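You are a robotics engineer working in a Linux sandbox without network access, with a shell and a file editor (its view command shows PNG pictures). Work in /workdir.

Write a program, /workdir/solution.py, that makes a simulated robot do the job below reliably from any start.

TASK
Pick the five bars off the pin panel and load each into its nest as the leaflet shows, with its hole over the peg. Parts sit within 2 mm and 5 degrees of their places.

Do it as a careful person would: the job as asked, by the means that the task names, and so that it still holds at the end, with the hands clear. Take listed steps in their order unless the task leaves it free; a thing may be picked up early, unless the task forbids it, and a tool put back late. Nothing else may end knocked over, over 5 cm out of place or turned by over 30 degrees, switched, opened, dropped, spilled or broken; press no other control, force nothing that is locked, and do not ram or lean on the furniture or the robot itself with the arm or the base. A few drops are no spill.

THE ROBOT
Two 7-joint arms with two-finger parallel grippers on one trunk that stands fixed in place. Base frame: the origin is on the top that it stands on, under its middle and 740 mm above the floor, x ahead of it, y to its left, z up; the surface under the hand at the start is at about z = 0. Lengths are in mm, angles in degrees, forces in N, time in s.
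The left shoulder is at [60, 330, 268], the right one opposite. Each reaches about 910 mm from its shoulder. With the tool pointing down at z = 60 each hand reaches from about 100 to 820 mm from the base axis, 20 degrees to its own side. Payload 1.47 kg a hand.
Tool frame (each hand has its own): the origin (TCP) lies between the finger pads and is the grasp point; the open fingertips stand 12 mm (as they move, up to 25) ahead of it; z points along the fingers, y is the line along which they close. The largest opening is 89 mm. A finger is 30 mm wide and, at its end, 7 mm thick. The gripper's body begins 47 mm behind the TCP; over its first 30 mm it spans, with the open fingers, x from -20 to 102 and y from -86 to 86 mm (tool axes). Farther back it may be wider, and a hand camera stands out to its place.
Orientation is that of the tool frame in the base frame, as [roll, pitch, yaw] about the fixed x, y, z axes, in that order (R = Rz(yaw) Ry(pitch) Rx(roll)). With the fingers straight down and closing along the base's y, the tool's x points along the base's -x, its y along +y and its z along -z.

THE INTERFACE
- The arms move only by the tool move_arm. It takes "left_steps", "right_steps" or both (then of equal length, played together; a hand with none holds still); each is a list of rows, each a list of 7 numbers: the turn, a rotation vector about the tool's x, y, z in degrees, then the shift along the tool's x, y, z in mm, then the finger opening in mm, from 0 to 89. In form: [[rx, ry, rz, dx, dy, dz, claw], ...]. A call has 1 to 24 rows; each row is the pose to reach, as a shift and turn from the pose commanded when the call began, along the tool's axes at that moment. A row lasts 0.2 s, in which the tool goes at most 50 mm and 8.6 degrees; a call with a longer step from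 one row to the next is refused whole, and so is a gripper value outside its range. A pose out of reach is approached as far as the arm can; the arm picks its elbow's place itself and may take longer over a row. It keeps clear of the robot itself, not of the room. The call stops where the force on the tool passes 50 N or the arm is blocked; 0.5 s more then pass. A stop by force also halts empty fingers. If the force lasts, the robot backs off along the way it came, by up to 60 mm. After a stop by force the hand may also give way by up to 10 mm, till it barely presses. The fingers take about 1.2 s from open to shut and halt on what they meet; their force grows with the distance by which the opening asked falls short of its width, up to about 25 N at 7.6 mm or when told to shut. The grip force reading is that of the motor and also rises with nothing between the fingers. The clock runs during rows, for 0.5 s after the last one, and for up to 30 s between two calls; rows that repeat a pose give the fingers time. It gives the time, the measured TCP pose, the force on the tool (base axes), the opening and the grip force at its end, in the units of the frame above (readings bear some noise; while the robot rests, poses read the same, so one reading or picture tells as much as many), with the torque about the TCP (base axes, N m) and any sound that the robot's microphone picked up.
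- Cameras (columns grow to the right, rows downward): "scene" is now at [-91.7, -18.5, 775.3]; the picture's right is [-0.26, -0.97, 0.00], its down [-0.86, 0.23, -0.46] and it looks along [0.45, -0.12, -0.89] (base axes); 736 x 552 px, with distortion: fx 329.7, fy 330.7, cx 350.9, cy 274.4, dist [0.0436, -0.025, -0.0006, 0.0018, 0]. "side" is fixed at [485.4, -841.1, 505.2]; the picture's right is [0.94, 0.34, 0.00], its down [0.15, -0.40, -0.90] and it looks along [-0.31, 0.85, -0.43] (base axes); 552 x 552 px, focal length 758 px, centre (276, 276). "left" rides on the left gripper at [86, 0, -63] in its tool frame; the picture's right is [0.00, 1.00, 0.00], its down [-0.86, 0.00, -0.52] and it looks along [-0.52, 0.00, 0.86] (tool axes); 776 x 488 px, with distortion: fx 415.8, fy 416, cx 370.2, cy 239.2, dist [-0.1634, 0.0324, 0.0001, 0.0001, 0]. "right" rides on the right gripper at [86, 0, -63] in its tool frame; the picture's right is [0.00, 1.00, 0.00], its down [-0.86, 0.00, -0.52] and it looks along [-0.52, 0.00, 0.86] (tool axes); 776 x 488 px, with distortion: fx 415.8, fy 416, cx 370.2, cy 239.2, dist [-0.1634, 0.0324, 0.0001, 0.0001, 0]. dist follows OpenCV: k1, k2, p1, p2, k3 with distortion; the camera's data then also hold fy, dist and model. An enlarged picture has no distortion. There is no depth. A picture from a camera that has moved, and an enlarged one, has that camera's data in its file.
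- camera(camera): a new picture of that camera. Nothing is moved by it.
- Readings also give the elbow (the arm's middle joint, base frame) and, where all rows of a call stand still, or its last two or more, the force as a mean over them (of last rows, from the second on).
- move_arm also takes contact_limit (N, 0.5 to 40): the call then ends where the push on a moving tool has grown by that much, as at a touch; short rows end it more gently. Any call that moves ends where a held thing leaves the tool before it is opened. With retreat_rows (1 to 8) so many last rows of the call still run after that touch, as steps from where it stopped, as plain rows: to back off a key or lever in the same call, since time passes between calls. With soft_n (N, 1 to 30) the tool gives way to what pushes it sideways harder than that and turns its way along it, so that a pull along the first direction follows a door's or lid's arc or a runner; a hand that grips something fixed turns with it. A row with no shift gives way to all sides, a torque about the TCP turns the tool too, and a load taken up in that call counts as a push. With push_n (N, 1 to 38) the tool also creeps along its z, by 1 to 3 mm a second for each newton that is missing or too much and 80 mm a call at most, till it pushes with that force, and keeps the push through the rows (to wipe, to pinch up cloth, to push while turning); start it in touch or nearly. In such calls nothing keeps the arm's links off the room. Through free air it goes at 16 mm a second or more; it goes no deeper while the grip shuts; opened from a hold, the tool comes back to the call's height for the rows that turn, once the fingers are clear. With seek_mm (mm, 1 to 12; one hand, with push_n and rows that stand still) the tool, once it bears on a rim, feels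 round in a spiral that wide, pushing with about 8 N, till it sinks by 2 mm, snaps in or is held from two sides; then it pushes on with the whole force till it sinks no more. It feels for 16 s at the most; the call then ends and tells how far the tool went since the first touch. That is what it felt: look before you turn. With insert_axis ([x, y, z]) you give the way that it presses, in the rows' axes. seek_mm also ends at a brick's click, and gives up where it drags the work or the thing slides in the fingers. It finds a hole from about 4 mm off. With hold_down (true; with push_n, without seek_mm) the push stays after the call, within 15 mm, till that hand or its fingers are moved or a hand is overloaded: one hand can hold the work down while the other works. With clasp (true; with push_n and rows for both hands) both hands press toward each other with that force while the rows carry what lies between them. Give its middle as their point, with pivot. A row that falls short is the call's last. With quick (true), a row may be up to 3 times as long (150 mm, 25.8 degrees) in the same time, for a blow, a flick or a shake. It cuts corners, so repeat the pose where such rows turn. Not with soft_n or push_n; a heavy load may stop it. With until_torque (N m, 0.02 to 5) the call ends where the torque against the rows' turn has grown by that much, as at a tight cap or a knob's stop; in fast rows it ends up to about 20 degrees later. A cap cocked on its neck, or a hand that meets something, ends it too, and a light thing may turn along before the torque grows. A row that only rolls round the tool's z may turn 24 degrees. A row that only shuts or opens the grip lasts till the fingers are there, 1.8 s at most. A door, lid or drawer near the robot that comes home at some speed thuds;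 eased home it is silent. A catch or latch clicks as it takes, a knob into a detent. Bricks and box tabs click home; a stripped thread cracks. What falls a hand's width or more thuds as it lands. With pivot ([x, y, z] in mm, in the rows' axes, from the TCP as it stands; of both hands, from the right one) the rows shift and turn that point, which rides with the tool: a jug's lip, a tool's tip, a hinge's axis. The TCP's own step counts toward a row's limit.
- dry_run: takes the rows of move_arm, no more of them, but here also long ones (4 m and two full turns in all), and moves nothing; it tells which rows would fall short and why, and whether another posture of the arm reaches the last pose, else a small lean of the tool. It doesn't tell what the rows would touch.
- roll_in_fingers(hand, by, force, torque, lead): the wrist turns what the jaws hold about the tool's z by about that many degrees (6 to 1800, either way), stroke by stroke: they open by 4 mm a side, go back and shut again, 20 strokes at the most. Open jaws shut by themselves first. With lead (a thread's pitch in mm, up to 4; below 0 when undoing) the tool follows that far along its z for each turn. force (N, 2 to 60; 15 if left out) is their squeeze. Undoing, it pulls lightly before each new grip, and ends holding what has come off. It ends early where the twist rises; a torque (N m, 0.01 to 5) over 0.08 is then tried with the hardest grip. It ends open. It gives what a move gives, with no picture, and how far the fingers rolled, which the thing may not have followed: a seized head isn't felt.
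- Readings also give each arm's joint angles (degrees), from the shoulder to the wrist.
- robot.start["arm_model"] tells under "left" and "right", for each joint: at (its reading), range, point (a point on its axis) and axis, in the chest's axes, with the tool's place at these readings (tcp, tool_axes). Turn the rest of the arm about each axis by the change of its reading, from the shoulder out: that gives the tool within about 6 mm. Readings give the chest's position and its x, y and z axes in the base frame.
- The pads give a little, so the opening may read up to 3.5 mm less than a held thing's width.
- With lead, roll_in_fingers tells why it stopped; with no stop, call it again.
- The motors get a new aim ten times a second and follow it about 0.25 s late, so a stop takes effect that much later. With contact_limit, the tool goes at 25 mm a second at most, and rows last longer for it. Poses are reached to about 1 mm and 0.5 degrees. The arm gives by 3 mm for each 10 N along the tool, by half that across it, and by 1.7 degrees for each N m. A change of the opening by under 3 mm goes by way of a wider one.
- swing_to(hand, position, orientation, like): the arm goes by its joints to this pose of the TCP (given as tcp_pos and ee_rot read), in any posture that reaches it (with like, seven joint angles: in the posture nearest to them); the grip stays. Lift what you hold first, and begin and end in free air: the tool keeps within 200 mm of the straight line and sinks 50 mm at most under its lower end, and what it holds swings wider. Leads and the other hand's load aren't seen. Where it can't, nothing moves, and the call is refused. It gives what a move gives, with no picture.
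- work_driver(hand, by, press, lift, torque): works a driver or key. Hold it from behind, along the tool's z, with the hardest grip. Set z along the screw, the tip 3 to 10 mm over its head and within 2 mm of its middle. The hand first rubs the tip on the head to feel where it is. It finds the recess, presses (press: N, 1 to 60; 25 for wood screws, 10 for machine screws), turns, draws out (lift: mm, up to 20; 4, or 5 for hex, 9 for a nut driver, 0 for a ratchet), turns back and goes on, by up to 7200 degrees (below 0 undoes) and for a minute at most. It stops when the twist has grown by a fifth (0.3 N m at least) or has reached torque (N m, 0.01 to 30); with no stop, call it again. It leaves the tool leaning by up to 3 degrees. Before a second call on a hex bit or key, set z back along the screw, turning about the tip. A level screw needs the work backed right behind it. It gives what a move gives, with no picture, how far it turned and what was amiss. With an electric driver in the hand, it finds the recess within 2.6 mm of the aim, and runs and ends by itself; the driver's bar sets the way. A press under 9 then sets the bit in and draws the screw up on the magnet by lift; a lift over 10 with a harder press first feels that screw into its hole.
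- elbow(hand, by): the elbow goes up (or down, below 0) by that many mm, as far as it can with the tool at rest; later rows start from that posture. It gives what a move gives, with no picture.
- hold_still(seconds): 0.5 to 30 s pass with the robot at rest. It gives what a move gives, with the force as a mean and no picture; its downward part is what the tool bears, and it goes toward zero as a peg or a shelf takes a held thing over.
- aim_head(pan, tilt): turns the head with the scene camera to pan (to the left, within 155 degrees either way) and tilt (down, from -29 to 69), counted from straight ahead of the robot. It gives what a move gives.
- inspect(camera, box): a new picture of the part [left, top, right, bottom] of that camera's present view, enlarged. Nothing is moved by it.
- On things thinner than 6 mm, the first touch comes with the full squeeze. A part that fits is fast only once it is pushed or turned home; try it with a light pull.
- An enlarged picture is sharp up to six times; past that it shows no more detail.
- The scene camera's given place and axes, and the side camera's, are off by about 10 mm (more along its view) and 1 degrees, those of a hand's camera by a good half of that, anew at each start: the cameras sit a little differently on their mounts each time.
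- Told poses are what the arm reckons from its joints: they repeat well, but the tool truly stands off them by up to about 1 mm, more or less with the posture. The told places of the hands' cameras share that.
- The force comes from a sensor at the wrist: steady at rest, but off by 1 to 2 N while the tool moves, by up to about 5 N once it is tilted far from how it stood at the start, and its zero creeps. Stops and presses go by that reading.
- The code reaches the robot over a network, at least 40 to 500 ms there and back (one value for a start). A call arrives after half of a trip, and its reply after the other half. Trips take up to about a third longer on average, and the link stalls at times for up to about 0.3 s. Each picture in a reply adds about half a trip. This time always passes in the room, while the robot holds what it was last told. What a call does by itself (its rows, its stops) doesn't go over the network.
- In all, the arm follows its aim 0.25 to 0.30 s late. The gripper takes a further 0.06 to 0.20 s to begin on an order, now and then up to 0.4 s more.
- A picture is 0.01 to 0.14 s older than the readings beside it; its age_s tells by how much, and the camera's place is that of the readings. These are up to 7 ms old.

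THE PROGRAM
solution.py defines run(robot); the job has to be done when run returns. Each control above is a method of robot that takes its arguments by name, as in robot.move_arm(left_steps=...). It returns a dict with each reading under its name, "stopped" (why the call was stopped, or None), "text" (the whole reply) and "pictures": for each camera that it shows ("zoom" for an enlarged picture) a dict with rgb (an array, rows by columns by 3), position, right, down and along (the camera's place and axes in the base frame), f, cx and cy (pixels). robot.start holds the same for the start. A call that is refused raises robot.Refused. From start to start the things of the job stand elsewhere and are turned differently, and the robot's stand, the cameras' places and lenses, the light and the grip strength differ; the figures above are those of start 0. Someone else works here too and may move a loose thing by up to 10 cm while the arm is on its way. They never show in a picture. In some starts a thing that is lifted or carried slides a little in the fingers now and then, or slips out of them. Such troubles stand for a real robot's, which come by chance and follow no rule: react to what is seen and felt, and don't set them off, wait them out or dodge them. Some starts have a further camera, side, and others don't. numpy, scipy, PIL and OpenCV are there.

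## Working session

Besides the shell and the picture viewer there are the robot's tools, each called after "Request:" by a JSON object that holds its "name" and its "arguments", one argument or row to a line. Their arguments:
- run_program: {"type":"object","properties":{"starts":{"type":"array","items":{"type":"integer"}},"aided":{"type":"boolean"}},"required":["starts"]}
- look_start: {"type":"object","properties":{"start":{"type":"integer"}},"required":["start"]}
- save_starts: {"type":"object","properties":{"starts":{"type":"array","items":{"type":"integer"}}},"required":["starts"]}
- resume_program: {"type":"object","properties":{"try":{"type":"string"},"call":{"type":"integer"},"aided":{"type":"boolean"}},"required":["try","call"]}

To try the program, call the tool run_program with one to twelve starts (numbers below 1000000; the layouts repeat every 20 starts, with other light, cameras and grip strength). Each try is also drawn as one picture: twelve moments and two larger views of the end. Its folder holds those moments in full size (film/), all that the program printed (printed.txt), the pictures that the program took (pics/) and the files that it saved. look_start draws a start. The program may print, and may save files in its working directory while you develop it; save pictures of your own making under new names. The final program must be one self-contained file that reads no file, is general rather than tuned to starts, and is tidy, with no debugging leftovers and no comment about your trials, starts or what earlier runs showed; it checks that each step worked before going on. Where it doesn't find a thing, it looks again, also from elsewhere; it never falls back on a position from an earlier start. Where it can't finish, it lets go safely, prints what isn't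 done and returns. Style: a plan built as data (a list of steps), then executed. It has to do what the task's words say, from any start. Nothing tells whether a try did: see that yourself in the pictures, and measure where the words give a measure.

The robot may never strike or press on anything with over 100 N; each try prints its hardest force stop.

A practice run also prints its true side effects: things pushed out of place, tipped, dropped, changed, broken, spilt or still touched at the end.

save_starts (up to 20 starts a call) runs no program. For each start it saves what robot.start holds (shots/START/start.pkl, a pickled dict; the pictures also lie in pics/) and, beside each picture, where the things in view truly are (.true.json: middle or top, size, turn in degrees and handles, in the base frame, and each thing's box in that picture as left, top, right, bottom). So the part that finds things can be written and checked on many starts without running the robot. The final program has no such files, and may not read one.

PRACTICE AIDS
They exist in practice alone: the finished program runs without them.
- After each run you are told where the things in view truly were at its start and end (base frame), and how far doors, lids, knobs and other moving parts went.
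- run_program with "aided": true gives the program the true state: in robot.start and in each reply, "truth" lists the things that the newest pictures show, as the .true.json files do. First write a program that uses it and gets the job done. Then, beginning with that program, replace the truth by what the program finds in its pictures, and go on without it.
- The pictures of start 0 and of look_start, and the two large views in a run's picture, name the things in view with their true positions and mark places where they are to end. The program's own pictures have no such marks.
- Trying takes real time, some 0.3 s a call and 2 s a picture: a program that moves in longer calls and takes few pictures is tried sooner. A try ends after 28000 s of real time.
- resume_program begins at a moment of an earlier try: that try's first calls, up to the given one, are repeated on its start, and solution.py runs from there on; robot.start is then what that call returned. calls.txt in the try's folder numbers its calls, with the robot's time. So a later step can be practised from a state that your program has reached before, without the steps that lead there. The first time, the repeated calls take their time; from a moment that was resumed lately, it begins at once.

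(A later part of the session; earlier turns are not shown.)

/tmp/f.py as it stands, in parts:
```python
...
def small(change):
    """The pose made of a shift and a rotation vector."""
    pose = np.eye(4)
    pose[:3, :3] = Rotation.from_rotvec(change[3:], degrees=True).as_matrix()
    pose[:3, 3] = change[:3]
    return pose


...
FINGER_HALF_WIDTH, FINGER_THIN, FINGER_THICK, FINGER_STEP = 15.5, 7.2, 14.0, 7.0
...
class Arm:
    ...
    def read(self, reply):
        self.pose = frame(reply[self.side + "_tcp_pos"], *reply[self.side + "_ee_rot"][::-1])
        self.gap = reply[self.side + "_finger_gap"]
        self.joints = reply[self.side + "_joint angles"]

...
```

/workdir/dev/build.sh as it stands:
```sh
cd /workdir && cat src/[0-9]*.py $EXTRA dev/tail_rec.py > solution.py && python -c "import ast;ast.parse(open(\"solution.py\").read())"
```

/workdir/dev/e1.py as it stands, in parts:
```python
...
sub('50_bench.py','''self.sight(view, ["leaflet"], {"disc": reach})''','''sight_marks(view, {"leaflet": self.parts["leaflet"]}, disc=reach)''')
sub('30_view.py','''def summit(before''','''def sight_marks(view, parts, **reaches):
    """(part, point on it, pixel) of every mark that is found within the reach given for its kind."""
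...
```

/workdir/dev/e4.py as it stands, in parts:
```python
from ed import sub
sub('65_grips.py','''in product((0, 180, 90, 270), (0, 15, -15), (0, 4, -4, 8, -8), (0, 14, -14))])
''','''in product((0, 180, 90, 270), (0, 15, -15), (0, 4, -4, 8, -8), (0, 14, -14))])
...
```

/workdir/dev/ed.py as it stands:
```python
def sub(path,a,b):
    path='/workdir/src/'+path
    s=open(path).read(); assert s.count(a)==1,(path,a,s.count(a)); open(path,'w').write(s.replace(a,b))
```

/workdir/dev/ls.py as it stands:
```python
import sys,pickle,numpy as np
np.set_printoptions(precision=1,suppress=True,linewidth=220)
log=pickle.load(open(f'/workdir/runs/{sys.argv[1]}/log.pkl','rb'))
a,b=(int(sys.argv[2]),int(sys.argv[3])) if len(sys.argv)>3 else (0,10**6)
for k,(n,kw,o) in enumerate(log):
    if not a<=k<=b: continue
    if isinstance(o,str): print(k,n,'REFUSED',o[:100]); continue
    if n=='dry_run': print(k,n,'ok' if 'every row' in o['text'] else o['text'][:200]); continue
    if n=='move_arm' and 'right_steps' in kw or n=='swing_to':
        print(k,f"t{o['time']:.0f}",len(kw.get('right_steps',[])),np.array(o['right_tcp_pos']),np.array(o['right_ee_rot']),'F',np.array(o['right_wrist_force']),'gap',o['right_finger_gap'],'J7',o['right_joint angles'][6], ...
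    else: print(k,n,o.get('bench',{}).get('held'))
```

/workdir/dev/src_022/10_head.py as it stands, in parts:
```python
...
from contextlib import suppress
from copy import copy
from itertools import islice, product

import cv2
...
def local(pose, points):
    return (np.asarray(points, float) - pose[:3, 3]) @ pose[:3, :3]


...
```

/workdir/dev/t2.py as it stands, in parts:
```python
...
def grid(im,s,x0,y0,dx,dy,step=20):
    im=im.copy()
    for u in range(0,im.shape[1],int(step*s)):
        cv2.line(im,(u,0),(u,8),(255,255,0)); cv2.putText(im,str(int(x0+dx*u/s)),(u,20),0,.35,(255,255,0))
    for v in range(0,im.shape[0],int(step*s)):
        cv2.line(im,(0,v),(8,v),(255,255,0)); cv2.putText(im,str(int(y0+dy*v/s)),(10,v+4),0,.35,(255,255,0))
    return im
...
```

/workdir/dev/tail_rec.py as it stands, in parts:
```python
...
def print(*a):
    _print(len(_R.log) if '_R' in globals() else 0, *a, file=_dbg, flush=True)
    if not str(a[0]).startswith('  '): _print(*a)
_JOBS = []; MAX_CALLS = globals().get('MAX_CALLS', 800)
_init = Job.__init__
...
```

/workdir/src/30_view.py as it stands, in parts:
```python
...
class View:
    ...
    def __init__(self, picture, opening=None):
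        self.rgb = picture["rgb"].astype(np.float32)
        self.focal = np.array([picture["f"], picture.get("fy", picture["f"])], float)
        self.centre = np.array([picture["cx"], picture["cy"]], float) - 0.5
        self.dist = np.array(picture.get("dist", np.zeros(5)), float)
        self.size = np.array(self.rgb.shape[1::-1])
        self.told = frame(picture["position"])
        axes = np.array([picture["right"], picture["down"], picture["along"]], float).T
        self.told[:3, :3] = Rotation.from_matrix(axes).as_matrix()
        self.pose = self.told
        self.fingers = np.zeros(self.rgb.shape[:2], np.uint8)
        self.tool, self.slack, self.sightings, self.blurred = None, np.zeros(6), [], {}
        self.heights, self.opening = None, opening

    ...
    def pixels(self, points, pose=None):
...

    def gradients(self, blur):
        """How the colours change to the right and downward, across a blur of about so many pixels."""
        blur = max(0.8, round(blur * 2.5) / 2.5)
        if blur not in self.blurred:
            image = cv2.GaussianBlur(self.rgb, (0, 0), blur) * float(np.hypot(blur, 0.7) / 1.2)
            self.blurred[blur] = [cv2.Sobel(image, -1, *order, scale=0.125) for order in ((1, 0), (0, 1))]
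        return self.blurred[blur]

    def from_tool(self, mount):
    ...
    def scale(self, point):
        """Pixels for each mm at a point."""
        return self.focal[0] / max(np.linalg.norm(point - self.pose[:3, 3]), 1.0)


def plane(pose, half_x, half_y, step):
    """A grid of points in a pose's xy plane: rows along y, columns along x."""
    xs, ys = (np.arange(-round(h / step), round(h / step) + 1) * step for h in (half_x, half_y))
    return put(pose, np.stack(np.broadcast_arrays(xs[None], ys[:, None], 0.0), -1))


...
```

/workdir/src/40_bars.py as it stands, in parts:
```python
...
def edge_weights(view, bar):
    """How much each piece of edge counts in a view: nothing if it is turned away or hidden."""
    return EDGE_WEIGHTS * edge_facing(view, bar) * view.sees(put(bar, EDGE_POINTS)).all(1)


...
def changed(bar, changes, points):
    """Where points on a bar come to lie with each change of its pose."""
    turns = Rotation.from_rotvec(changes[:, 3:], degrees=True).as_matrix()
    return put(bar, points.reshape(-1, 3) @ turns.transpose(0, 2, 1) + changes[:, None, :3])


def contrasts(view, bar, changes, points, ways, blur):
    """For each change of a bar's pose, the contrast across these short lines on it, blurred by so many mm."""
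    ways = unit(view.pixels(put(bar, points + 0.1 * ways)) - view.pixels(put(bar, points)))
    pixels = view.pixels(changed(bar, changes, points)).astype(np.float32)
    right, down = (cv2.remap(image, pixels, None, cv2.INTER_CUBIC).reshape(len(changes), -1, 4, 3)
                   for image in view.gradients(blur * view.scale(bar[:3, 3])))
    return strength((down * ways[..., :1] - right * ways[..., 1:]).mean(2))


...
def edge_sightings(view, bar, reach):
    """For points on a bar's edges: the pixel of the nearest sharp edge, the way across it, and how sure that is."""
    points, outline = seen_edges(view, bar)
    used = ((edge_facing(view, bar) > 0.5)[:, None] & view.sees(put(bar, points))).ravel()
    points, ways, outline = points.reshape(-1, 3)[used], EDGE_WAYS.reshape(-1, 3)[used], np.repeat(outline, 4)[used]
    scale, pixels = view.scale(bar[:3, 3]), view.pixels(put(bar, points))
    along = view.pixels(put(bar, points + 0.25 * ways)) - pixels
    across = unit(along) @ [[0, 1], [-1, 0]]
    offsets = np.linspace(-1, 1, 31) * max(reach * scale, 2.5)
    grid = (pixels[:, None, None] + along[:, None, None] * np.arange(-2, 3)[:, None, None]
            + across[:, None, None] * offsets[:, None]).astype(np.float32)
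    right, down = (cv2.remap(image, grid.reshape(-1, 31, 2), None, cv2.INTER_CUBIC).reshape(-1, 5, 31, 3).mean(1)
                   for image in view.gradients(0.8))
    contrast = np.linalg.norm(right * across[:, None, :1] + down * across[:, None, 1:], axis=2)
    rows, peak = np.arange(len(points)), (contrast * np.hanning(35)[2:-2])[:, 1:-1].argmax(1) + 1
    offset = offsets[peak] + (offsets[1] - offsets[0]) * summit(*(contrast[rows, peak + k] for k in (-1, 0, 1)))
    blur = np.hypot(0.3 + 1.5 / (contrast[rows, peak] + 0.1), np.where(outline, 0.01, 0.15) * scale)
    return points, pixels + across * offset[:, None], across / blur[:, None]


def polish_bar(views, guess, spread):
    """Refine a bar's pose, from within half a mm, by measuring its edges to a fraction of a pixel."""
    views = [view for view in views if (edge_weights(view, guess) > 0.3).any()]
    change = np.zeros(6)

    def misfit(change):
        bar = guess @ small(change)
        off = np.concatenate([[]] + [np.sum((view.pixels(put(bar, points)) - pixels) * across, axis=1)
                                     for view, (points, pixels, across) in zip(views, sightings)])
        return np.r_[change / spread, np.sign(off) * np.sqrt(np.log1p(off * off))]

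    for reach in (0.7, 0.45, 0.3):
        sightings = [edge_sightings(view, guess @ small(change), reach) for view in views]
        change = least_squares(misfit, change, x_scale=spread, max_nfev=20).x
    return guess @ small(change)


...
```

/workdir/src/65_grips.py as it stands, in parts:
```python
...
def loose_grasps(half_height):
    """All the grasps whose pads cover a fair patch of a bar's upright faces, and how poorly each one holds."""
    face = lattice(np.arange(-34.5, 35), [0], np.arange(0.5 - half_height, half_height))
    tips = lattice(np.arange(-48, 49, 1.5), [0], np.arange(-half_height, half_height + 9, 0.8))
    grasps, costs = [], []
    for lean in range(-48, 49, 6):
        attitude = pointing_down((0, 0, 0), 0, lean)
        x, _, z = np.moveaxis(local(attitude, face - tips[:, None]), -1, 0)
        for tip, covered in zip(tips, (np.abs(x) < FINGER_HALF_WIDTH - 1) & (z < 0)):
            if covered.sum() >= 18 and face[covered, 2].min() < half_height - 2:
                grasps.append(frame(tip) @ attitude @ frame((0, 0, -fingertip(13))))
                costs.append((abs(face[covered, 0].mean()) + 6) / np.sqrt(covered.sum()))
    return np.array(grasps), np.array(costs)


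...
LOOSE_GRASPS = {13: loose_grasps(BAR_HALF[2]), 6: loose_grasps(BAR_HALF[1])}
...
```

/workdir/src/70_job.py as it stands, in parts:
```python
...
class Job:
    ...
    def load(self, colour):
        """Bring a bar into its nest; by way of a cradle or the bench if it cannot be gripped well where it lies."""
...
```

```bash
cd /workdir; python dev/ls.py 026_start122 136 141 | cut -c1-200; python dev/ls.py 026_start122 225 228 | cut -c1-200; python dev/ls.py 026_start122 255 262 | cut -c1-200;  python dev/ls.py 026_start122 287 292 | cut -c1-200; sed -n '141,220p' runs/026_start122/debug.txt | cut -c1-210 | grep -v 'look_in_hand' | grep -A40 'pick steel' | tail -50; python - <<'E'
import pickle
log=pickle.load(open('runs/026_start122/log.pkl','rb'))
for k in (137,138,139,226,227,256,257,258,260,261,289,291): 
    o=log[k][2]
    if not isinstance(o,str): print(k,log[k][0],o.get('right_finger_gap'),o.get('right_grasp_force'),o.get('stopped'))
E
```

```text
136 t213 16 [ 164.7 -151.1   52.6] [-178.6    3.3   41.5] F [-0.1  0.8  0.1] gap 21.6 J7 -0.4 CL 
137 t215 1 [ 164.8 -151.    52.6] [-178.4    3.3   41.5] F [0.  0.5 0. ] gap 13.2 J7 -0.7  
138 t217 7 [ 164.4 -151.3   70.5] [-178.4    3.3   41.5] F [-0.3  0.3 -0.5] gap 13.2 J7 -0.2 CL 
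139 t218 4 [ 165.3 -152.1  111.8] [-178.4    3.2   41.5] F [-0.1  0.7  0.1] gap 0.0 J7 0.4  
140 elbow None
141 dry_run ok
225 t359 15 [169.5  -6.   25.5] [-179.9    0.1  135.9] F [-0.2  0.2  0. ] gap 22.0 J7 -66.1 CL 
226 t360 1 [169.5  -6.   25.4] [-179.9    0.1  135.9] F [-0.1  0.2  0.1] gap 12.8 J7 -66.2  
227 t362 7 [169.7  -6.1  43.2] [-179.9    0.1  135.9] F [-0.4  0.4  0.3] gap 0.0 J7 -63.3 CL stopped in row 7 (right hand):
228 t364 6 [169.6  -6.9 111.8] [-179.9    0.1  135.9] F [-0.4  0.7  0. ] gap 0.0 J7 -58.5  
255 t408 1 [170.8  -7.   26.5] [-180.     0.7  138.4] F [-0.5  0.3  0.5] gap 12.8 J7 -68.0  
256 t410 7 [171.5  -6.9  43.9] [-180.     0.6  138.4] F [-0.2  0.2 -0.3] gap 12.8 J7 -64.3 CL 
257 t412 6 [171.7  -7.3 112.3] [-180.     0.6  138.4] F [-0.2 -0.1 -0.4] gap 12.8 J7 -57.9  
258 dry_run ok
259 t417 23 [ 163.2 -155.1  112. ] [177.6   4.9  30.1] F [ 0.2  0.  -0.3] gap 12.8 J7 32.2  
260 dry_run ok
261 t423 23 [ 162.9 -155.   112.5] [ 178.1   -4.9 -100.8] F [0.1 0.3 0.2] gap 0.0 J7 143.9  stopped in row 23 (right hand)
262 elbow None
287 t469 1 [ 158.7 -150.1   54.7] [158.8   0.4 -48.7] F [ 0.7 -0.2  0.8] gap 13.6 J7 101.6  
288 t471 7 [ 164.1 -145.9   70.5] [158.9   0.4 -48.8] F [ 0.7  0.4 -0.4] gap 13.6 J7 101.9 CL 
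289 t473 4 [ 164.1 -146.   111.7] [158.8   0.3 -48.8] F [ 0.5  0.3 -0.5] gap 13.6 J7 103.3  
290 dry_run ok
291 t482 22 [155.   10.3  98.7] [159.6   0.3  47.4] F [-1.4  0.6 -0.1] gap 0.0 J7 49.4  stopped in row 22 (right hand)
292 t483 2 [155.   10.8 113.2] [159.7   0.2  47.3] F [-1.2  0.6  0.2] gap 0.0 J7 48.4  
504    pick steel ([144.9, -119.2, 26.8], [-0.0, -0.0, -139.0]) tip [ 9.  0. -2.] lean 0 22.0 to ([117.1, -116.8, 34.0], [0.0, 0.0, 45.0])
511     refit steel True ([144.7, -119.1, 26.8], [-0.0, 0.0, -139.0]) 1.0 1.0
516     refit steel True ([144.8, -119.1, 26.8], [-0.0, -0.0, -139.0]) 0.95 0.94
517     lower 15.0 of 15.0
521 DROP steel [137.5, -124.9, 101.2]
521 the steel bar has left the fingers; trying again
522    look_over [ 137.5 -124.9   25. ]
529     search steel ([144.3, -119.7, 26.9], [0.0, -0.0, -139.0])
529    pick steel ([144.3, -119.7, 26.9], [0.0, -0.0, -139.0]) tip [ 9.  0. -2.] lean 0 22.0 to ([117.1, -116.8, 34.0], [0.0, 0.0, 45.0])
533     refit steel True ([144.6, -119.5, 26.9], [0.0, 0.0, -139.0]) 1.0 1.0
535     refit steel True ([144.7, -119.6, 26.9], [-0.0, -0.0, -139.0]) 1.0 0.99
536     lower 15.0 of 15.0
539     pick [ 0.11  0.   -0.12  0.    0.01  0.  ] 12.8
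551     lower 11.2 of 14.0
555     refit steel True ([116.9, -117.0, 34.0], [-0.0, -0.0, 45.0]) 1.0 0.96
556    pick steel ([116.9, -117.0, 34.0], [-0.0, -0.0, 45.0]) tip [ 1.5  0.  -7. ] lean 0 22.0 to ([454.9, -443.6, 49.0], [0.0, 0.0, 45.0])
560     refit steel True ([116.8, -117.1, 34.0], [-0.0, -0.0, 45.0]) 1.0 1.0
562     refit steel True ([116.8, -117.0, 34.1], [-0.0, -0.0, 45.0]) 1.0 1.0
563     lower 14.6 of 15.0
566     pick [-0.31  0.   -0.28  0.   -0.21  0.  ] 12.8
570    [stop 569] stopped in row 23 (right hand): the held thing left the tool; the commanded pose is now the measured one
570 the steel bar has left the fingers; trying again
570    look_over [ 118.  -115.9   25. ]
579     search steel ([119.1, -116.9, 27.0], [-0.0, 0.0, 146.0])
579    pick steel ([119.1, -116.9, 27.0], [-0.0, 0.0, 146.0]) tip [12.   0.   6.6] lean 36 17.0 to None
583     refit steel True ([119.2, -117.9, 27.0], [-0.0, -0.0, 145.0]) 0.92 0.89
585     refit steel True ([119.5, -118.1, 26.9], [-0.0, -0.0, 145.0]) 0.9 0.76
585 the steel bar does not lie as it seemed; trying again
586    pick steel ([119.5, -118.1, 26.9], [-0.0, -0.0, 145.0]) tip [-22.5   0.   -0.6] lean -6 20.0 to None
590     refit steel True ([119.1, -117.2, 27.0], [-0.0, -0.0, 146.0]) 1.0 0.89
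592     refit steel True ([119.1, -117.4, 26.9], [-0.0, -0.0, 146.0]) 1.0 0.94
595     lower 14.9 of 15.0
598     pick [-0.37  0.   -0.13  0.    0.02  0.  ] 12.8
606     set_aside ([171.3, -36.8, 53.5], [180.0, -0.0, -45.0])
607    look_over [156.01 -21.25  25.  ]
613    examine ([155.9, -21.7, 2.8], [10.0, 1.0, 135.0])
619     examine []
619     search steel ([156.2, -21.6, 2.9], [0.0, 0.0, 135.0])
619    pick steel ([156.2, -21.6, 2.9], [0.0, 0.0, 135.0]) tip [ 0.   0.  -1.2] lean -3 22.0 to ([454.9, -443.6, 49.0], [0.0, 0.0, 45.0])
626     refit steel True ([156.2, -21.9, 2.9], [0.0, 0.0, 135.0]) 1.0 1.0
631     refit steel True ([156.2, -22.0, 3.0], [0.0, -0.0, 135.0]) 1.0 1.0
632     lower 14.2 of 15.0
635     pick [ 0.12  0.   -0.81  0.   -0.18  0.  ] 12.8
647     lower 11.1 of 14.0
651     refit steel True ([455.4, -443.7, 49.0], [-0.0, -0.0, 45.0]) 1.0 0.9
658 all five bars are in their nests
137 move_arm 13.2 28.2 None
138 move_arm 13.2 28.0 None
139 move_arm 0.0 22.9 None
226 move_arm 12.8 27.8 None
227 move_arm 0.0 22.5 stopped in row 7 (right hand): the held thing left the tool; the commanded pose is now the measured one
256 move_arm 12.8 27.5 None
257 move_arm 12.8 27.1 None
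258 dry_run None None None
260 dry_run None None None
261 move_arm 0.0 21.5 stopped in row 23 (right hand): the held thing left the tool; the commanded pose is now the measured one
289 move_arm 13.6 28.3 None
291 move_arm 0.0 22.2 stopped in row 22 (right hand): the held thing left the tool; the commanded pose is now the measured one
```

```bash
cd /workdir; sed -i "s/globals().get('MAX_CALLS', 800)/globals().get('MAX_CALLS', 1000)/" dev/tail_rec.py; sh dev/build.sh; grep -c Dropper solution.py; df -h /workdir | tail -1
```

```text
0
/dev/vda        252G  8.1G   74G  10% /
```

Request:
{"name": "run_program", "arguments": {
  "starts": [123,125,127,128,129,130,131,132,134,135,136,137]
}}

```text
start 123: the program ran to its end; ended at 675 s after 333 calls; force stops 0; side effects: none; picture: runs/027_start123/film.png
truly, at the start (base frame, mm): drilled brass bar middle [168.0, -182.0, 27.0], turned 125.0 degrees; drilled black bar middle [78.0, -71.0, 34.0], turned -45.0 degrees; drilled blue bar middle [255.0, -232.0, 34.0], turned -44.0 degrees; drilled steel bar middle [102.0, -94.0, 27.0], turned 131.0 degrees; drilled red bar middle [210.0, -222.0, 27.0], turned 141.0 degrees; leaflet middle [410.0, -121.0, 133.0], turned -50.0 degrees
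truly, at the end (base frame, mm): drilled brass bar middle [328.0, -316.0, 49.0], turned -45.0 degrees; drilled black bar middle [370.0, -358.0, 49.0], turned -45.0 degrees; drilled blue bar middle [412.0, -401.0, 49.0], turned -45.0 degrees; drilled steel bar middle [455.0, -443.0, 49.0], turned -45.0 degrees; drilled red bar middle [498.0, -486.0, 49.0], turned -45.0 degrees; leaflet middle [410.0, -121.0, 133.0], turned -50.0 degrees
the brass bar has left the fingers; trying again
all five bars are in their nests

start 125: the program ran to its end; ended at 487 s after 291 calls; force stops 0; side effects: none; picture: runs/027_start125/film.png
truly, at the start (base frame, mm): drilled brass bar middle [139.0, -145.0, 27.0], turned 130.0 degrees; drilled black bar middle [78.0, -71.0, 34.0], turned -45.0 degrees; drilled blue bar middle [235.0, -214.0, 27.0], turned -39.0 degrees; drilled steel bar middle [100.0, -96.0, 27.0], turned 131.0 degrees; drilled red bar middle [207.0, -196.0, 34.0], turned 133.0 degrees; leaflet middle [407.0, -123.0, 133.0], turned -36.0 degrees
truly, at the end (base frame, mm): drilled brass bar middle [328.0, -316.0, 49.0], turned -45.0 degrees; drilled black bar middle [370.0, -358.0, 49.0], turned -45.0 degrees; drilled blue bar middle [412.0, -401.0, 49.0], turned -45.0 degrees; drilled steel bar middle [455.0, -443.0, 49.0], turned -45.0 degrees; drilled red bar middle [498.0, -486.0, 49.0], turned -45.0 degrees; leaflet middle [407.0, -123.0, 133.0], turned -36.0 degrees
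all five bars are in their nests

start 127: the program ran to its end; ended at 542 s after 297 calls; force stops 0; side effects: none; picture: runs/027_start127/film.png
truly, at the start (base frame, mm): drilled brass bar middle [145.0, -137.0, 27.0], turned 125.0 degrees; drilled black bar middle [67.0, -81.0, 33.0], turned -45.0 degrees; drilled blue bar middle [239.0, -251.0, 33.0], turned -45.0 degrees; drilled steel bar middle [120.0, -113.0, 34.0], turned 135.0 degrees; drilled red bar middle [178.0, -190.0, 27.0], turned 140.0 degrees; leaflet middle [431.0, -134.0, 133.0], turned -59.0 degrees
truly, at the end (base frame, mm): drilled brass bar middle [328.0, -317.0, 49.0], turned -45.0 degrees; drilled black bar middle [370.0, -358.0, 49.0], turned -45.0 degrees; drilled blue bar middle [413.0, -401.0, 49.0], turned -45.0 degrees; drilled steel bar middle [455.0, -443.0, 49.0], turned -45.0 degrees; drilled red bar middle [498.0, -486.0, 49.0], turned -45.0 degrees; leaflet middle [431.0, -134.0, 133.0], turned -59.0 degrees
all five bars are in their nests

start 128: the program ran to its end; ended at 478 s after 288 calls; force stops 0; side effects: none; picture: runs/027_start128/film.png
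truly, at the start (base frame, mm): drilled brass bar middle [163.0, -156.0, 34.0], turned 135.0 degrees; drilled black bar middle [96.0, -102.0, 27.0], turned -49.0 degrees; drilled blue bar middle [247.0, -242.0, 34.0], turned -43.0 degrees; drilled steel bar middle [143.0, -118.0, 27.0], turned 130.0 degrees; drilled red bar middle [198.0, -175.0, 27.0], turned 138.0 degrees; leaflet middle [431.0, -63.0, 133.0], turned -45.0 degrees
truly, at the end (base frame, mm): drilled brass bar middle [328.0, -316.0, 49.0], turned -45.0 degrees; drilled black bar middle [370.0, -359.0, 49.0], turned -45.0 degrees; drilled blue bar middle [411.0, -401.0, 49.0], turned -45.0 degrees; drilled steel bar middle [455.0, -443.0, 49.0], turned -45.0 degrees; drilled red bar middle [498.0, -486.0, 49.0], turned -45.0 degrees; leaflet middle [431.0, -63.0, 133.0], turned -45.0 degrees
all five bars are in their nests

start 129: the program ran to its end; ended at 488 s after 249 calls; force stops 0; side effects: none; picture: runs/027_start129/film.png
truly, at the start (base frame, mm): drilled brass bar middle [216.0, 75.0, 34.0], turned 90.0 degrees; drilled black bar middle [205.0, 195.0, 34.0], turned -90.0 degrees; drilled blue bar middle [205.0, -45.0, 34.0], turned -90.0 degrees; drilled steel bar middle [205.0, 135.0, 34.0], turned 90.0 degrees; drilled red bar middle [205.0, 15.0, 34.0], turned 90.0 degrees; leaflet middle [481.0, -174.0, 133.0], turned -93.0 degrees
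truly, at the end (base frame, mm): drilled brass bar middle [209.0, -155.0, 49.0], turned -90.0 degrees; drilled black bar middle [208.0, -215.0, 49.0], turned -90.0 degrees; drilled blue bar middle [208.0, -274.0, 49.0], turned -90.0 degrees; drilled steel bar middle [208.0, -335.0, 49.0], turned -90.0 degrees; drilled red bar middle [208.0, -395.0, 49.0], turned -90.0 degrees; leaflet middle [481.0, -174.0, 133.0], turned -93.0 degrees
the brass bar has left the fingers; trying again
all five bars are in their nests

start 130: the program ran to its end; ended at 687 s after 388 calls; force stops 0; side effects: none; picture: runs/027_start130/film.png
truly, at the start (base frame, mm): drilled brass bar middle [203.0, 0.0, 27.0], turned 86.0 degrees; drilled black bar middle [205.0, 95.0, 34.0], turned -90.0 degrees; drilled blue bar middle [198.0, -120.0, 27.0], turned -82.0 degrees; drilled steel bar middle [192.0, 55.0, 27.0], turned 85.0 degrees; drilled red bar middle [190.0, -50.0, 27.0], turned 92.0 degrees; leaflet middle [411.0, -251.0, 133.0], turned -103.0 degrees
truly, at the end (base frame, mm): drilled brass bar middle [209.0, -255.0, 49.0], turned -90.0 degrees; drilled black bar middle [208.0, -315.0, 49.0], turned -90.0 degrees; drilled blue bar middle [208.0, -375.0, 49.0], turned -90.0 degrees; drilled steel bar middle [208.0, -435.0, 49.0], turned -90.0 degrees; drilled red bar middle [209.0, -496.0, 49.0], turned -90.0 degrees; leaflet middle [411.0, -251.0, 133.0], turned -103.0 degrees
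the red bar has left the fingers; trying again
all five bars are in their nests

start 131: the simulator could not run this start; take another

start 132: the program ran to its end; ended at 453 s after 242 calls; force stops 0; side effects: none; picture: runs/027_start132/film.png
truly, at the start (base frame, mm): drilled brass bar middle [205.0, -25.0, 34.0], turned 90.0 degrees; drilled black bar middle [205.0, 95.0, 34.0], turned -90.0 degrees; drilled blue bar middle [205.0, -145.0, 34.0], turned -90.0 degrees; drilled steel bar middle [192.0, 55.0, 27.0], turned 75.0 degrees; drilled red bar middle [205.0, -85.0, 34.0], turned 90.0 degrees; leaflet middle [512.0, -254.0, 133.0], turned -78.0 degrees
truly, at the end (base frame, mm): drilled brass bar middle [208.0, -255.0, 49.0], turned -90.0 degrees; drilled black bar middle [208.0, -315.0, 49.0], turned -90.0 degrees; drilled blue bar middle [208.0, -375.0, 49.0], turned -90.0 degrees; drilled steel bar middle [209.0, -435.0, 49.0], turned -90.0 degrees; drilled red bar middle [209.0, -495.0, 49.0], turned -90.0 degrees; leaflet middle [512.0, -254.0, 133.0], turned -78.0 degrees
all five bars are in their nests

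start 134: the simulator could not run this start; take another

start 135: the program ran to its end; ended at 602 s after 329 calls; force stops 0; side effects: none; picture: runs/027_start135/film.png
truly, at the start (base frame, mm): drilled brass bar middle [205.0, 75.0, 34.0], turned 90.0 degrees; drilled black bar middle [205.0, 195.0, 34.0], turned -90.0 degrees; drilled blue bar middle [205.0, -45.0, 34.0], turned -90.0 degrees; drilled steel bar middle [205.0, 135.0, 34.0], turned 90.0 degrees; drilled red bar middle [192.0, 14.0, 32.0], turned 84.0 degrees; leaflet middle [459.0, -221.0, 133.0], turned -99.0 degrees
truly, at the end (base frame, mm): drilled brass bar middle [207.0, -155.0, 49.0], turned -90.0 degrees; drilled black bar middle [208.0, -215.0, 49.0], turned -90.0 degrees; drilled blue bar middle [208.0, -275.0, 49.0], turned -90.0 degrees; drilled steel bar middle [208.0, -335.0, 49.0], turned -90.0 degrees; drilled red bar middle [208.0, -395.0, 49.0], turned -90.0 degrees; leaflet middle [459.0, -221.0, 133.0], turned -99.0 degrees
the steel bar has left the fingers; trying again
the fingers met something beside the steel bar; trying again
all five bars are in their nests

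start 136: the simulator could not run this start; take another

start 137: the program ran to its end; ended at 405 s after 208 calls; force stops 0; side effects: none; picture: runs/027_start137/film.png
truly, at the start (base frame, mm): drilled brass bar middle [207.0, -25.0, 34.0], turned 90.0 degrees; drilled black bar middle [205.0, 95.0, 34.0], turned -90.0 degrees; drilled blue bar middle [205.0, -145.0, 34.0], turned -90.0 degrees; drilled steel bar middle [207.0, 62.0, 27.0], turned 87.0 degrees; drilled red bar middle [205.0, -85.0, 34.0], turned 90.0 degrees; leaflet middle [435.0, -251.0, 133.0], turned -85.0 degrees
truly, at the end (base frame, mm): drilled brass bar middle [207.0, -255.0, 49.0], turned -90.0 degrees; drilled black bar middle [208.0, -315.0, 49.0], turned -90.0 degrees; drilled blue bar middle [208.0, -375.0, 49.0], turned -90.0 degrees; drilled steel bar middle [208.0, -435.0, 49.0], turned -90.0 degrees; drilled red bar middle [209.0, -495.0, 49.0], turned -90.0 degrees; leaflet middle [435.0, -251.0, 133.0], turned -85.0 degrees
all five bars are in their nests
```

```bash
cd /workdir; ls -la runs | grep 027; for s in 131 134 136; do echo == $s; ls runs/027_start$s 2>/dev/null; tail -5 runs/027_start$s/debug.txt 2>/dev/null | cut -c1-200; tail -2 runs/027_start$s/calls.txt 2>/dev/null; done; ls runs/015_start104 runs/015_start108; free -m; dmesg 2>/dev/null | tail -5
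```

```text
drwxr-xr-x   4 agent agent 4096 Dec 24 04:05 027_start123
drwxr-xr-x   4 agent agent 4096 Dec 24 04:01 027_start125
drwxr-xr-x   4 agent agent 4096 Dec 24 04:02 027_start127
drwxr-xr-x   4 agent agent 4096 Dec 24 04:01 027_start128
drwxr-xr-x   4 agent agent 4096 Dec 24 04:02 027_start129
drwxr-xr-x   4 agent agent 4096 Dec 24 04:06 027_start130
drwxr-xr-x   4 agent agent 4096 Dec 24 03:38 027_start131
drwxr-xr-x   4 agent agent 4096 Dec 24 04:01 027_start132
drwxr-xr-x   4 agent agent 4096 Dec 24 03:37 027_start134
drwxr-xr-x   4 agent agent 4096 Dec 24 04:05 027_start135
drwxr-xr-x   4 agent agent 4096 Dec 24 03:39 027_start136
drwxr-xr-x   4 agent agent 4096 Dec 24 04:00 027_start137
== 131
debug.txt
pics
printed.txt
solution.py
24    pick blue ([205.1, -44.3, 34.0], [-0.0, -0.0, -0.0]) tip [ 0.   0.  -4.5] lean -12 22.0 to ([207.8, -274.5, 49.0], [0.0, 0.0, -0.0])
29     refit blue True ([205.3, -44.4, 34.0], [-0.0, -0.0, -0.0]) 1.0 1.0
33     refit blue True ([205.4, -44.4, 34.0], [-0.0, -0.0, -0.0]) 1.0 1.0
37     lower 13.9 of 15.0
40     pick [ 0.21 -0.   -1.2   0.    0.05  0.  ] 12.8
== 134
debug.txt
pics
printed.txt
solution.py
52     lower 14.4 of 15.0
55     pick [ 0.65  0.   -0.7   0.    0.09 -0.  ] 12.8
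62     look_in_hand [-0.02 -0.09  0.28 -0.36 -0.04  0.1 ] 9
65     look_in_hand [-0.03 -0.08  0.27 -0.22 -0.04  0.09] 8
67     lower 11.7 of 14.0
== 136
debug.txt
pics
printed.txt
solution.py
30     refit blue True ([247.5, -240.3, 34.0], [-0.0, -0.0, 45.0]) 1.0 1.0
35     refit blue True ([247.6, -240.4, 34.0], [-0.0, -0.0, 45.0]) 1.0 1.0
38     lower 15.2 of 15.0
41     pick [-0.67  0.    0.03 -0.    0.05 -0.  ] 12.7
46     look_in_hand [ 0.06 -0.09 -0.16  0.05  0.2  -0.15] 11
runs/015_start104:
pics
printed.txt
solution.py

runs/015_start108:
pics
printed.txt
solution.py
               total        used        free      shared  buff/cache   available
Mem:            3984         373        3266          13         579        3611
Swap:              0           0           0
```

```bash
cd /workdir/dev; grep -n "gradients\|blurred" ../src/*.py; python - <<'E'
from ed import sub
sub('10_head.py','from copy import copy\n','from copy import copy\nfrom functools import lru_cache\n')
sub('30_view.py','''        self.tool, self.slack, self.sightings, self.blurred = None, np.zeros(6), [], {}
''','''        self.tool, self.slack, self.sightings = None, np.zeros(6), []
''')
sub('30_view.py','''    def gradients(self, blur):
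        """How the colours change to the right and downward, across a blur of about so many pixels."""
        blur = max(0.8, round(blur * 2.5) / 2.5)
        if blur not in self.blurred:
            image = cv2.GaussianBlur(self.rgb, (0, 0), blur) * float(np.hypot(blur, 0.7) / 1.2)
            self.blurred[blur] = [cv2.Sobel(image, -1, *order, scale=0.125) for order in ((1, 0), (0, 1))]
        return self.blurred[blur]
''','''    def gradients(self, pixels, blur):
        """How the colours change to the right and downward at a grid of pixels, across a blur of so many pixels."""
        return [cv2.remap(image, pixels.astype(np.float32), None, cv2.INTER_CUBIC) * np.float32(1 / 128)
                for image in gradient_images(self, max(0.8, round(blur * 2.5) / 2.5))]
''')
sub('30_view.py','''def plane(pose, half_x, half_y, step):
''','''@lru_cache(maxsize=20)
def gradient_images(view, blur):
    """A picture's gradients, in 128ths. Only the latest ones are kept, as they take much memory."""
    image = cv2.GaussianBlur(view.rgb, (0, 0), blur) * float(np.hypot(blur, 0.7) / 1.2)
    return [np.rint(cv2.Sobel(image, -1, *order, scale=16)).astype(np.int16) for order in ((1, 0), (0, 1))]


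def plane(pose, half_x, half_y, step):
''')
sub('40_bars.py','''    pixels = view.pixels(changed(bar, changes, points)).astype(np.float32)
    right, down = (cv2.remap(image, pixels, None, cv2.INTER_CUBIC).reshape(len(changes), -1, 4, 3)
                   for image in view.gradients(blur * view.scale(bar[:3, 3])))
''','''    gradients = view.gradients(view.pixels(changed(bar, changes, points)), blur * view.scale(bar[:3, 3]))
    right, down = (gradient.reshape(len(changes), -1, 4, 3) for gradient in gradients)
''')
sub('40_bars.py','''    grid = (pixels[:, None, None] + along[:, None, None] * np.arange(-2, 3)[:, None, None]
            + across[:, None, None] * offsets[:, None]).astype(np.float32)
    right, down = (cv2.remap(image, grid.reshape(-1, 31, 2), None, cv2.INTER_CUBIC).reshape(-1, 5, 31, 3).mean(1)
                   for image in view.gradients(0.8))
''','''    grid = (pixels[:, None, None] + along[:, None, None] * np.arange(-2, 3)[:, None, None]
            + across[:, None, None] * offsets[:, None])
    right, down = (gradient.reshape(-1, 5, 31, 3).mean(1) for gradient in view.gradients(grid.reshape(-1, 31, 2), 0.8))
''')
sub('65_grips.py','''        x, _, z = np.moveaxis(local(attitude, face - tips[:, None]), -1, 0)
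        for tip, covered in zip(tips, (np.abs(x) < FINGER_HALF_WIDTH - 1) & (z < 0)):
''','''        x, _, z = local(attitude, face).T
        for tip, (tip_x, _, tip_z) in zip(tips, local(attitude, tips)):
            covered = (np.abs(x - tip_x) < FINGER_HALF_WIDTH - 1) & (z < tip_z)
''')
E
python t60.py; python - <<'E'
from lib import *
print({k:(v[0].shape,v[1].sum()) for k,v in LOOSE_GRASPS.items()})
import glob
g={}; exec(''.join(open(f).read() for f in sorted(glob.glob('/workdir/dev/src_022/[0-9]*.py'))),g)
print({k:(v[0].shape,v[1].sum()) for k,v in g['LOOSE_GRASPS'].items()})
E
```

```text
../src/30_view.py:17:        self.tool, self.slack, self.sightings, self.blurred = None, np.zeros(6), [], {}
../src/30_view.py:66:    def gradients(self, blur):
../src/30_view.py:69:        if blur not in self.blurred:
../src/30_view.py:71:            self.blurred[blur] = [cv2.Sobel(image, -1, *order, scale=0.125) for order in ((1, 0), (0, 1))]
../src/30_view.py:72:        return self.blurred[blur]
../src/40_bars.py:100:    """For each change of a bar's pose, the contrast across these short lines on it, blurred by so many mm."""
../src/40_bars.py:104:                   for image in view.gradients(blur * view.scale(bar[:3, 3])))
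../src/40_bars.py:151:                   for image in view.gradients(0.8))
libs now 89 peak 89
import now 104 peak 104
survey 6 now 155 peak 164
bars 37s now 249 peak 249
[[], [], [], [], [], []]
arm now 249 peak 249
firm now 243 peak 253
firm now 243 peak 253
firm now 243 peak 253
firm now 243 peak 253
firm now 243 peak 253
loose now 243 peak 282
bare now 253 peak 282
drag now 243 peak 282
{13: ((9979, 4, 4), np.float64(32754.681511176772)), 6: ((18962, 4, 4), np.float64(50037.020574256836))}
{13: ((9979, 4, 4), np.float64(32754.681511176772)), 6: ((18962, 4, 4), np.float64(50037.020574256836))}
```

```bash
cd /workdir/dev; python - <<'E'
from ed import sub
sub('40_bars.py','''    views = [view for view in views if (edge_weights(view, guess) > 0.3).any()]
    change = np.zeros(6)
''','''    change = np.zeros(6)
''')
sub('40_bars.py','''                                     for view, (points, pixels, across) in zip(views, sightings)])
''','''                                     for view, points, pixels, across in sightings])
''')
sub('40_bars.py','''        sightings = [edge_sightings(view, guess @ small(change), reach) for view in views]
''','''        so_far = guess @ small(change)
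        sightings = [(view, *edge_sightings(view, so_far, reach))
                     for view in views if (edge_weights(view, so_far) > 0.5).any()]
''')
E
python - <<'E'
import pickle,glob,numpy as np
for r in sorted(glob.glob('/workdir/runs/027_*/log.pkl')+glob.glob('/workdir/runs/021_*/log.pkl')):
    log=pickle.load(open(r,'rb')); sw=0; zs=[]; F=[]; dry=0
    for n,kw,o in log:
        if isinstance(o,str): continue
        held=o.get('bench',{}).get('held')
        if n=='dry_run': dry+='every row' not in o['text']
        if n=='swing_to' and held: sw+=1
        if n=='move_arm' and 'right_tcp_pos' in o:
            F.append(np.linalg.norm(o['right_wrist_force']))
            if held: zs.append(o['right_tcp_pos'][2])
    print(r.split('/')[3],'swings with bar',sw,'max z held',max(zs),'max F',round(max(F),1),'failed dry',dry)
E
grep -v 'look_in_hand' ../runs/027_start135/debug.txt | grep -B3 -A22 'steel bar has left' | cut -c1-200
```

```text
021_start105 swings with bar 0 max z held 114.2 max F 5.6 failed dry 13
021_start106 swings with bar 0 max z held 349.3 max F 6.4 failed dry 5
021_start114 swings with bar 0 max z held 349.1 max F 6.0 failed dry 3
021_start115 swings with bar 0 max z held 112.3 max F 5.5 failed dry 0
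021_start116 swings with bar 0 max z held 112.8 max F 4.9 failed dry 0
101     refit steel True ([204.8, 135.3, 34.0], [-0.0, 0.0, 180.0]) 1.0 1.0
106     lower 14.9 of 15.0
109     pick [-0.57  0.    0.03  0.   -0.14 -0.  ] 12.8
112 the steel bar has left the fingers; trying again
112    look_over [198.4 134.1  25. ]
118    examine ([200.4, 119.8, 31.0], [-9.0, -5.0, 37.0])
124     examine []
124     search steel ([200.4, 119.5, 30.2], [-5.0, -5.0, 37.0])
124    pick steel ([200.4, 119.5, 30.2], [-5.0, -5.0, 37.0]) tip [ 9.  0. -2.] lean 3 22.0 to ([200.2, 135.4, 34.0], [0.0, 0.0, -0.0])
130     refit steel True ([201.2, 120.3, 30.3], [-5.0, -4.0, 37.0]) 1.0 1.0
132     refit steel True ([201.2, 120.4, 30.2], [-5.0, -4.0, 37.0]) 0.99 0.92
137     lower 10.7 of 15.0
137 the fingers met something beside the steel bar; trying again
138    look_over [201.23 120.37  25.  ]
146    examine ([200.5, 119.6, 30.8], [-9.0, -5.0, 37.0])
152     examine []
152     search steel ([200.4, 119.5, 30.2], [-4.0, -5.0, 37.0])
152    pick steel ([200.4, 119.5, 30.2], [-4.0, -5.0, 37.0]) tip [ 9.  0. -2.] lean 3 22.0 to ([200.2, 135.4, 34.0], [0.0, 0.0, -0.0])
156     refit steel True ([200.4, 119.8, 30.2], [-4.0, -5.0, 37.0]) 1.0 1.0
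159     refit steel True ([200.5, 119.7, 30.2], [-4.0, -5.0, 37.0]) 0.98 0.97
160     lower 14.8 of 15.0
163     pick [ 0.44  0.   -0.35  0.   -0.34 -0.  ] 12.8
176     lower 12.1 of 14.0
180     refit steel True ([200.2, 135.7, 34.0], [-0.0, 0.0, 0.0]) 1.0 1.0
181    pick steel ([200.2, 135.7, 34.0], [-0.0, 0.0, 0.0]) tip [ 0.   0.  -4.5] lean -15 22.0 to ([207.4, -334.6, 48.8], [0.0, 0.0, -0.0])
185     refit steel True ([200.2, 135.8, 34.0], [-0.0, 0.0, -0.0]) 0.92 1.0Traceback (most recent call last):
  File "<stdin>", line 12, in <module>
ValueError: max() iterable argument is empty
```

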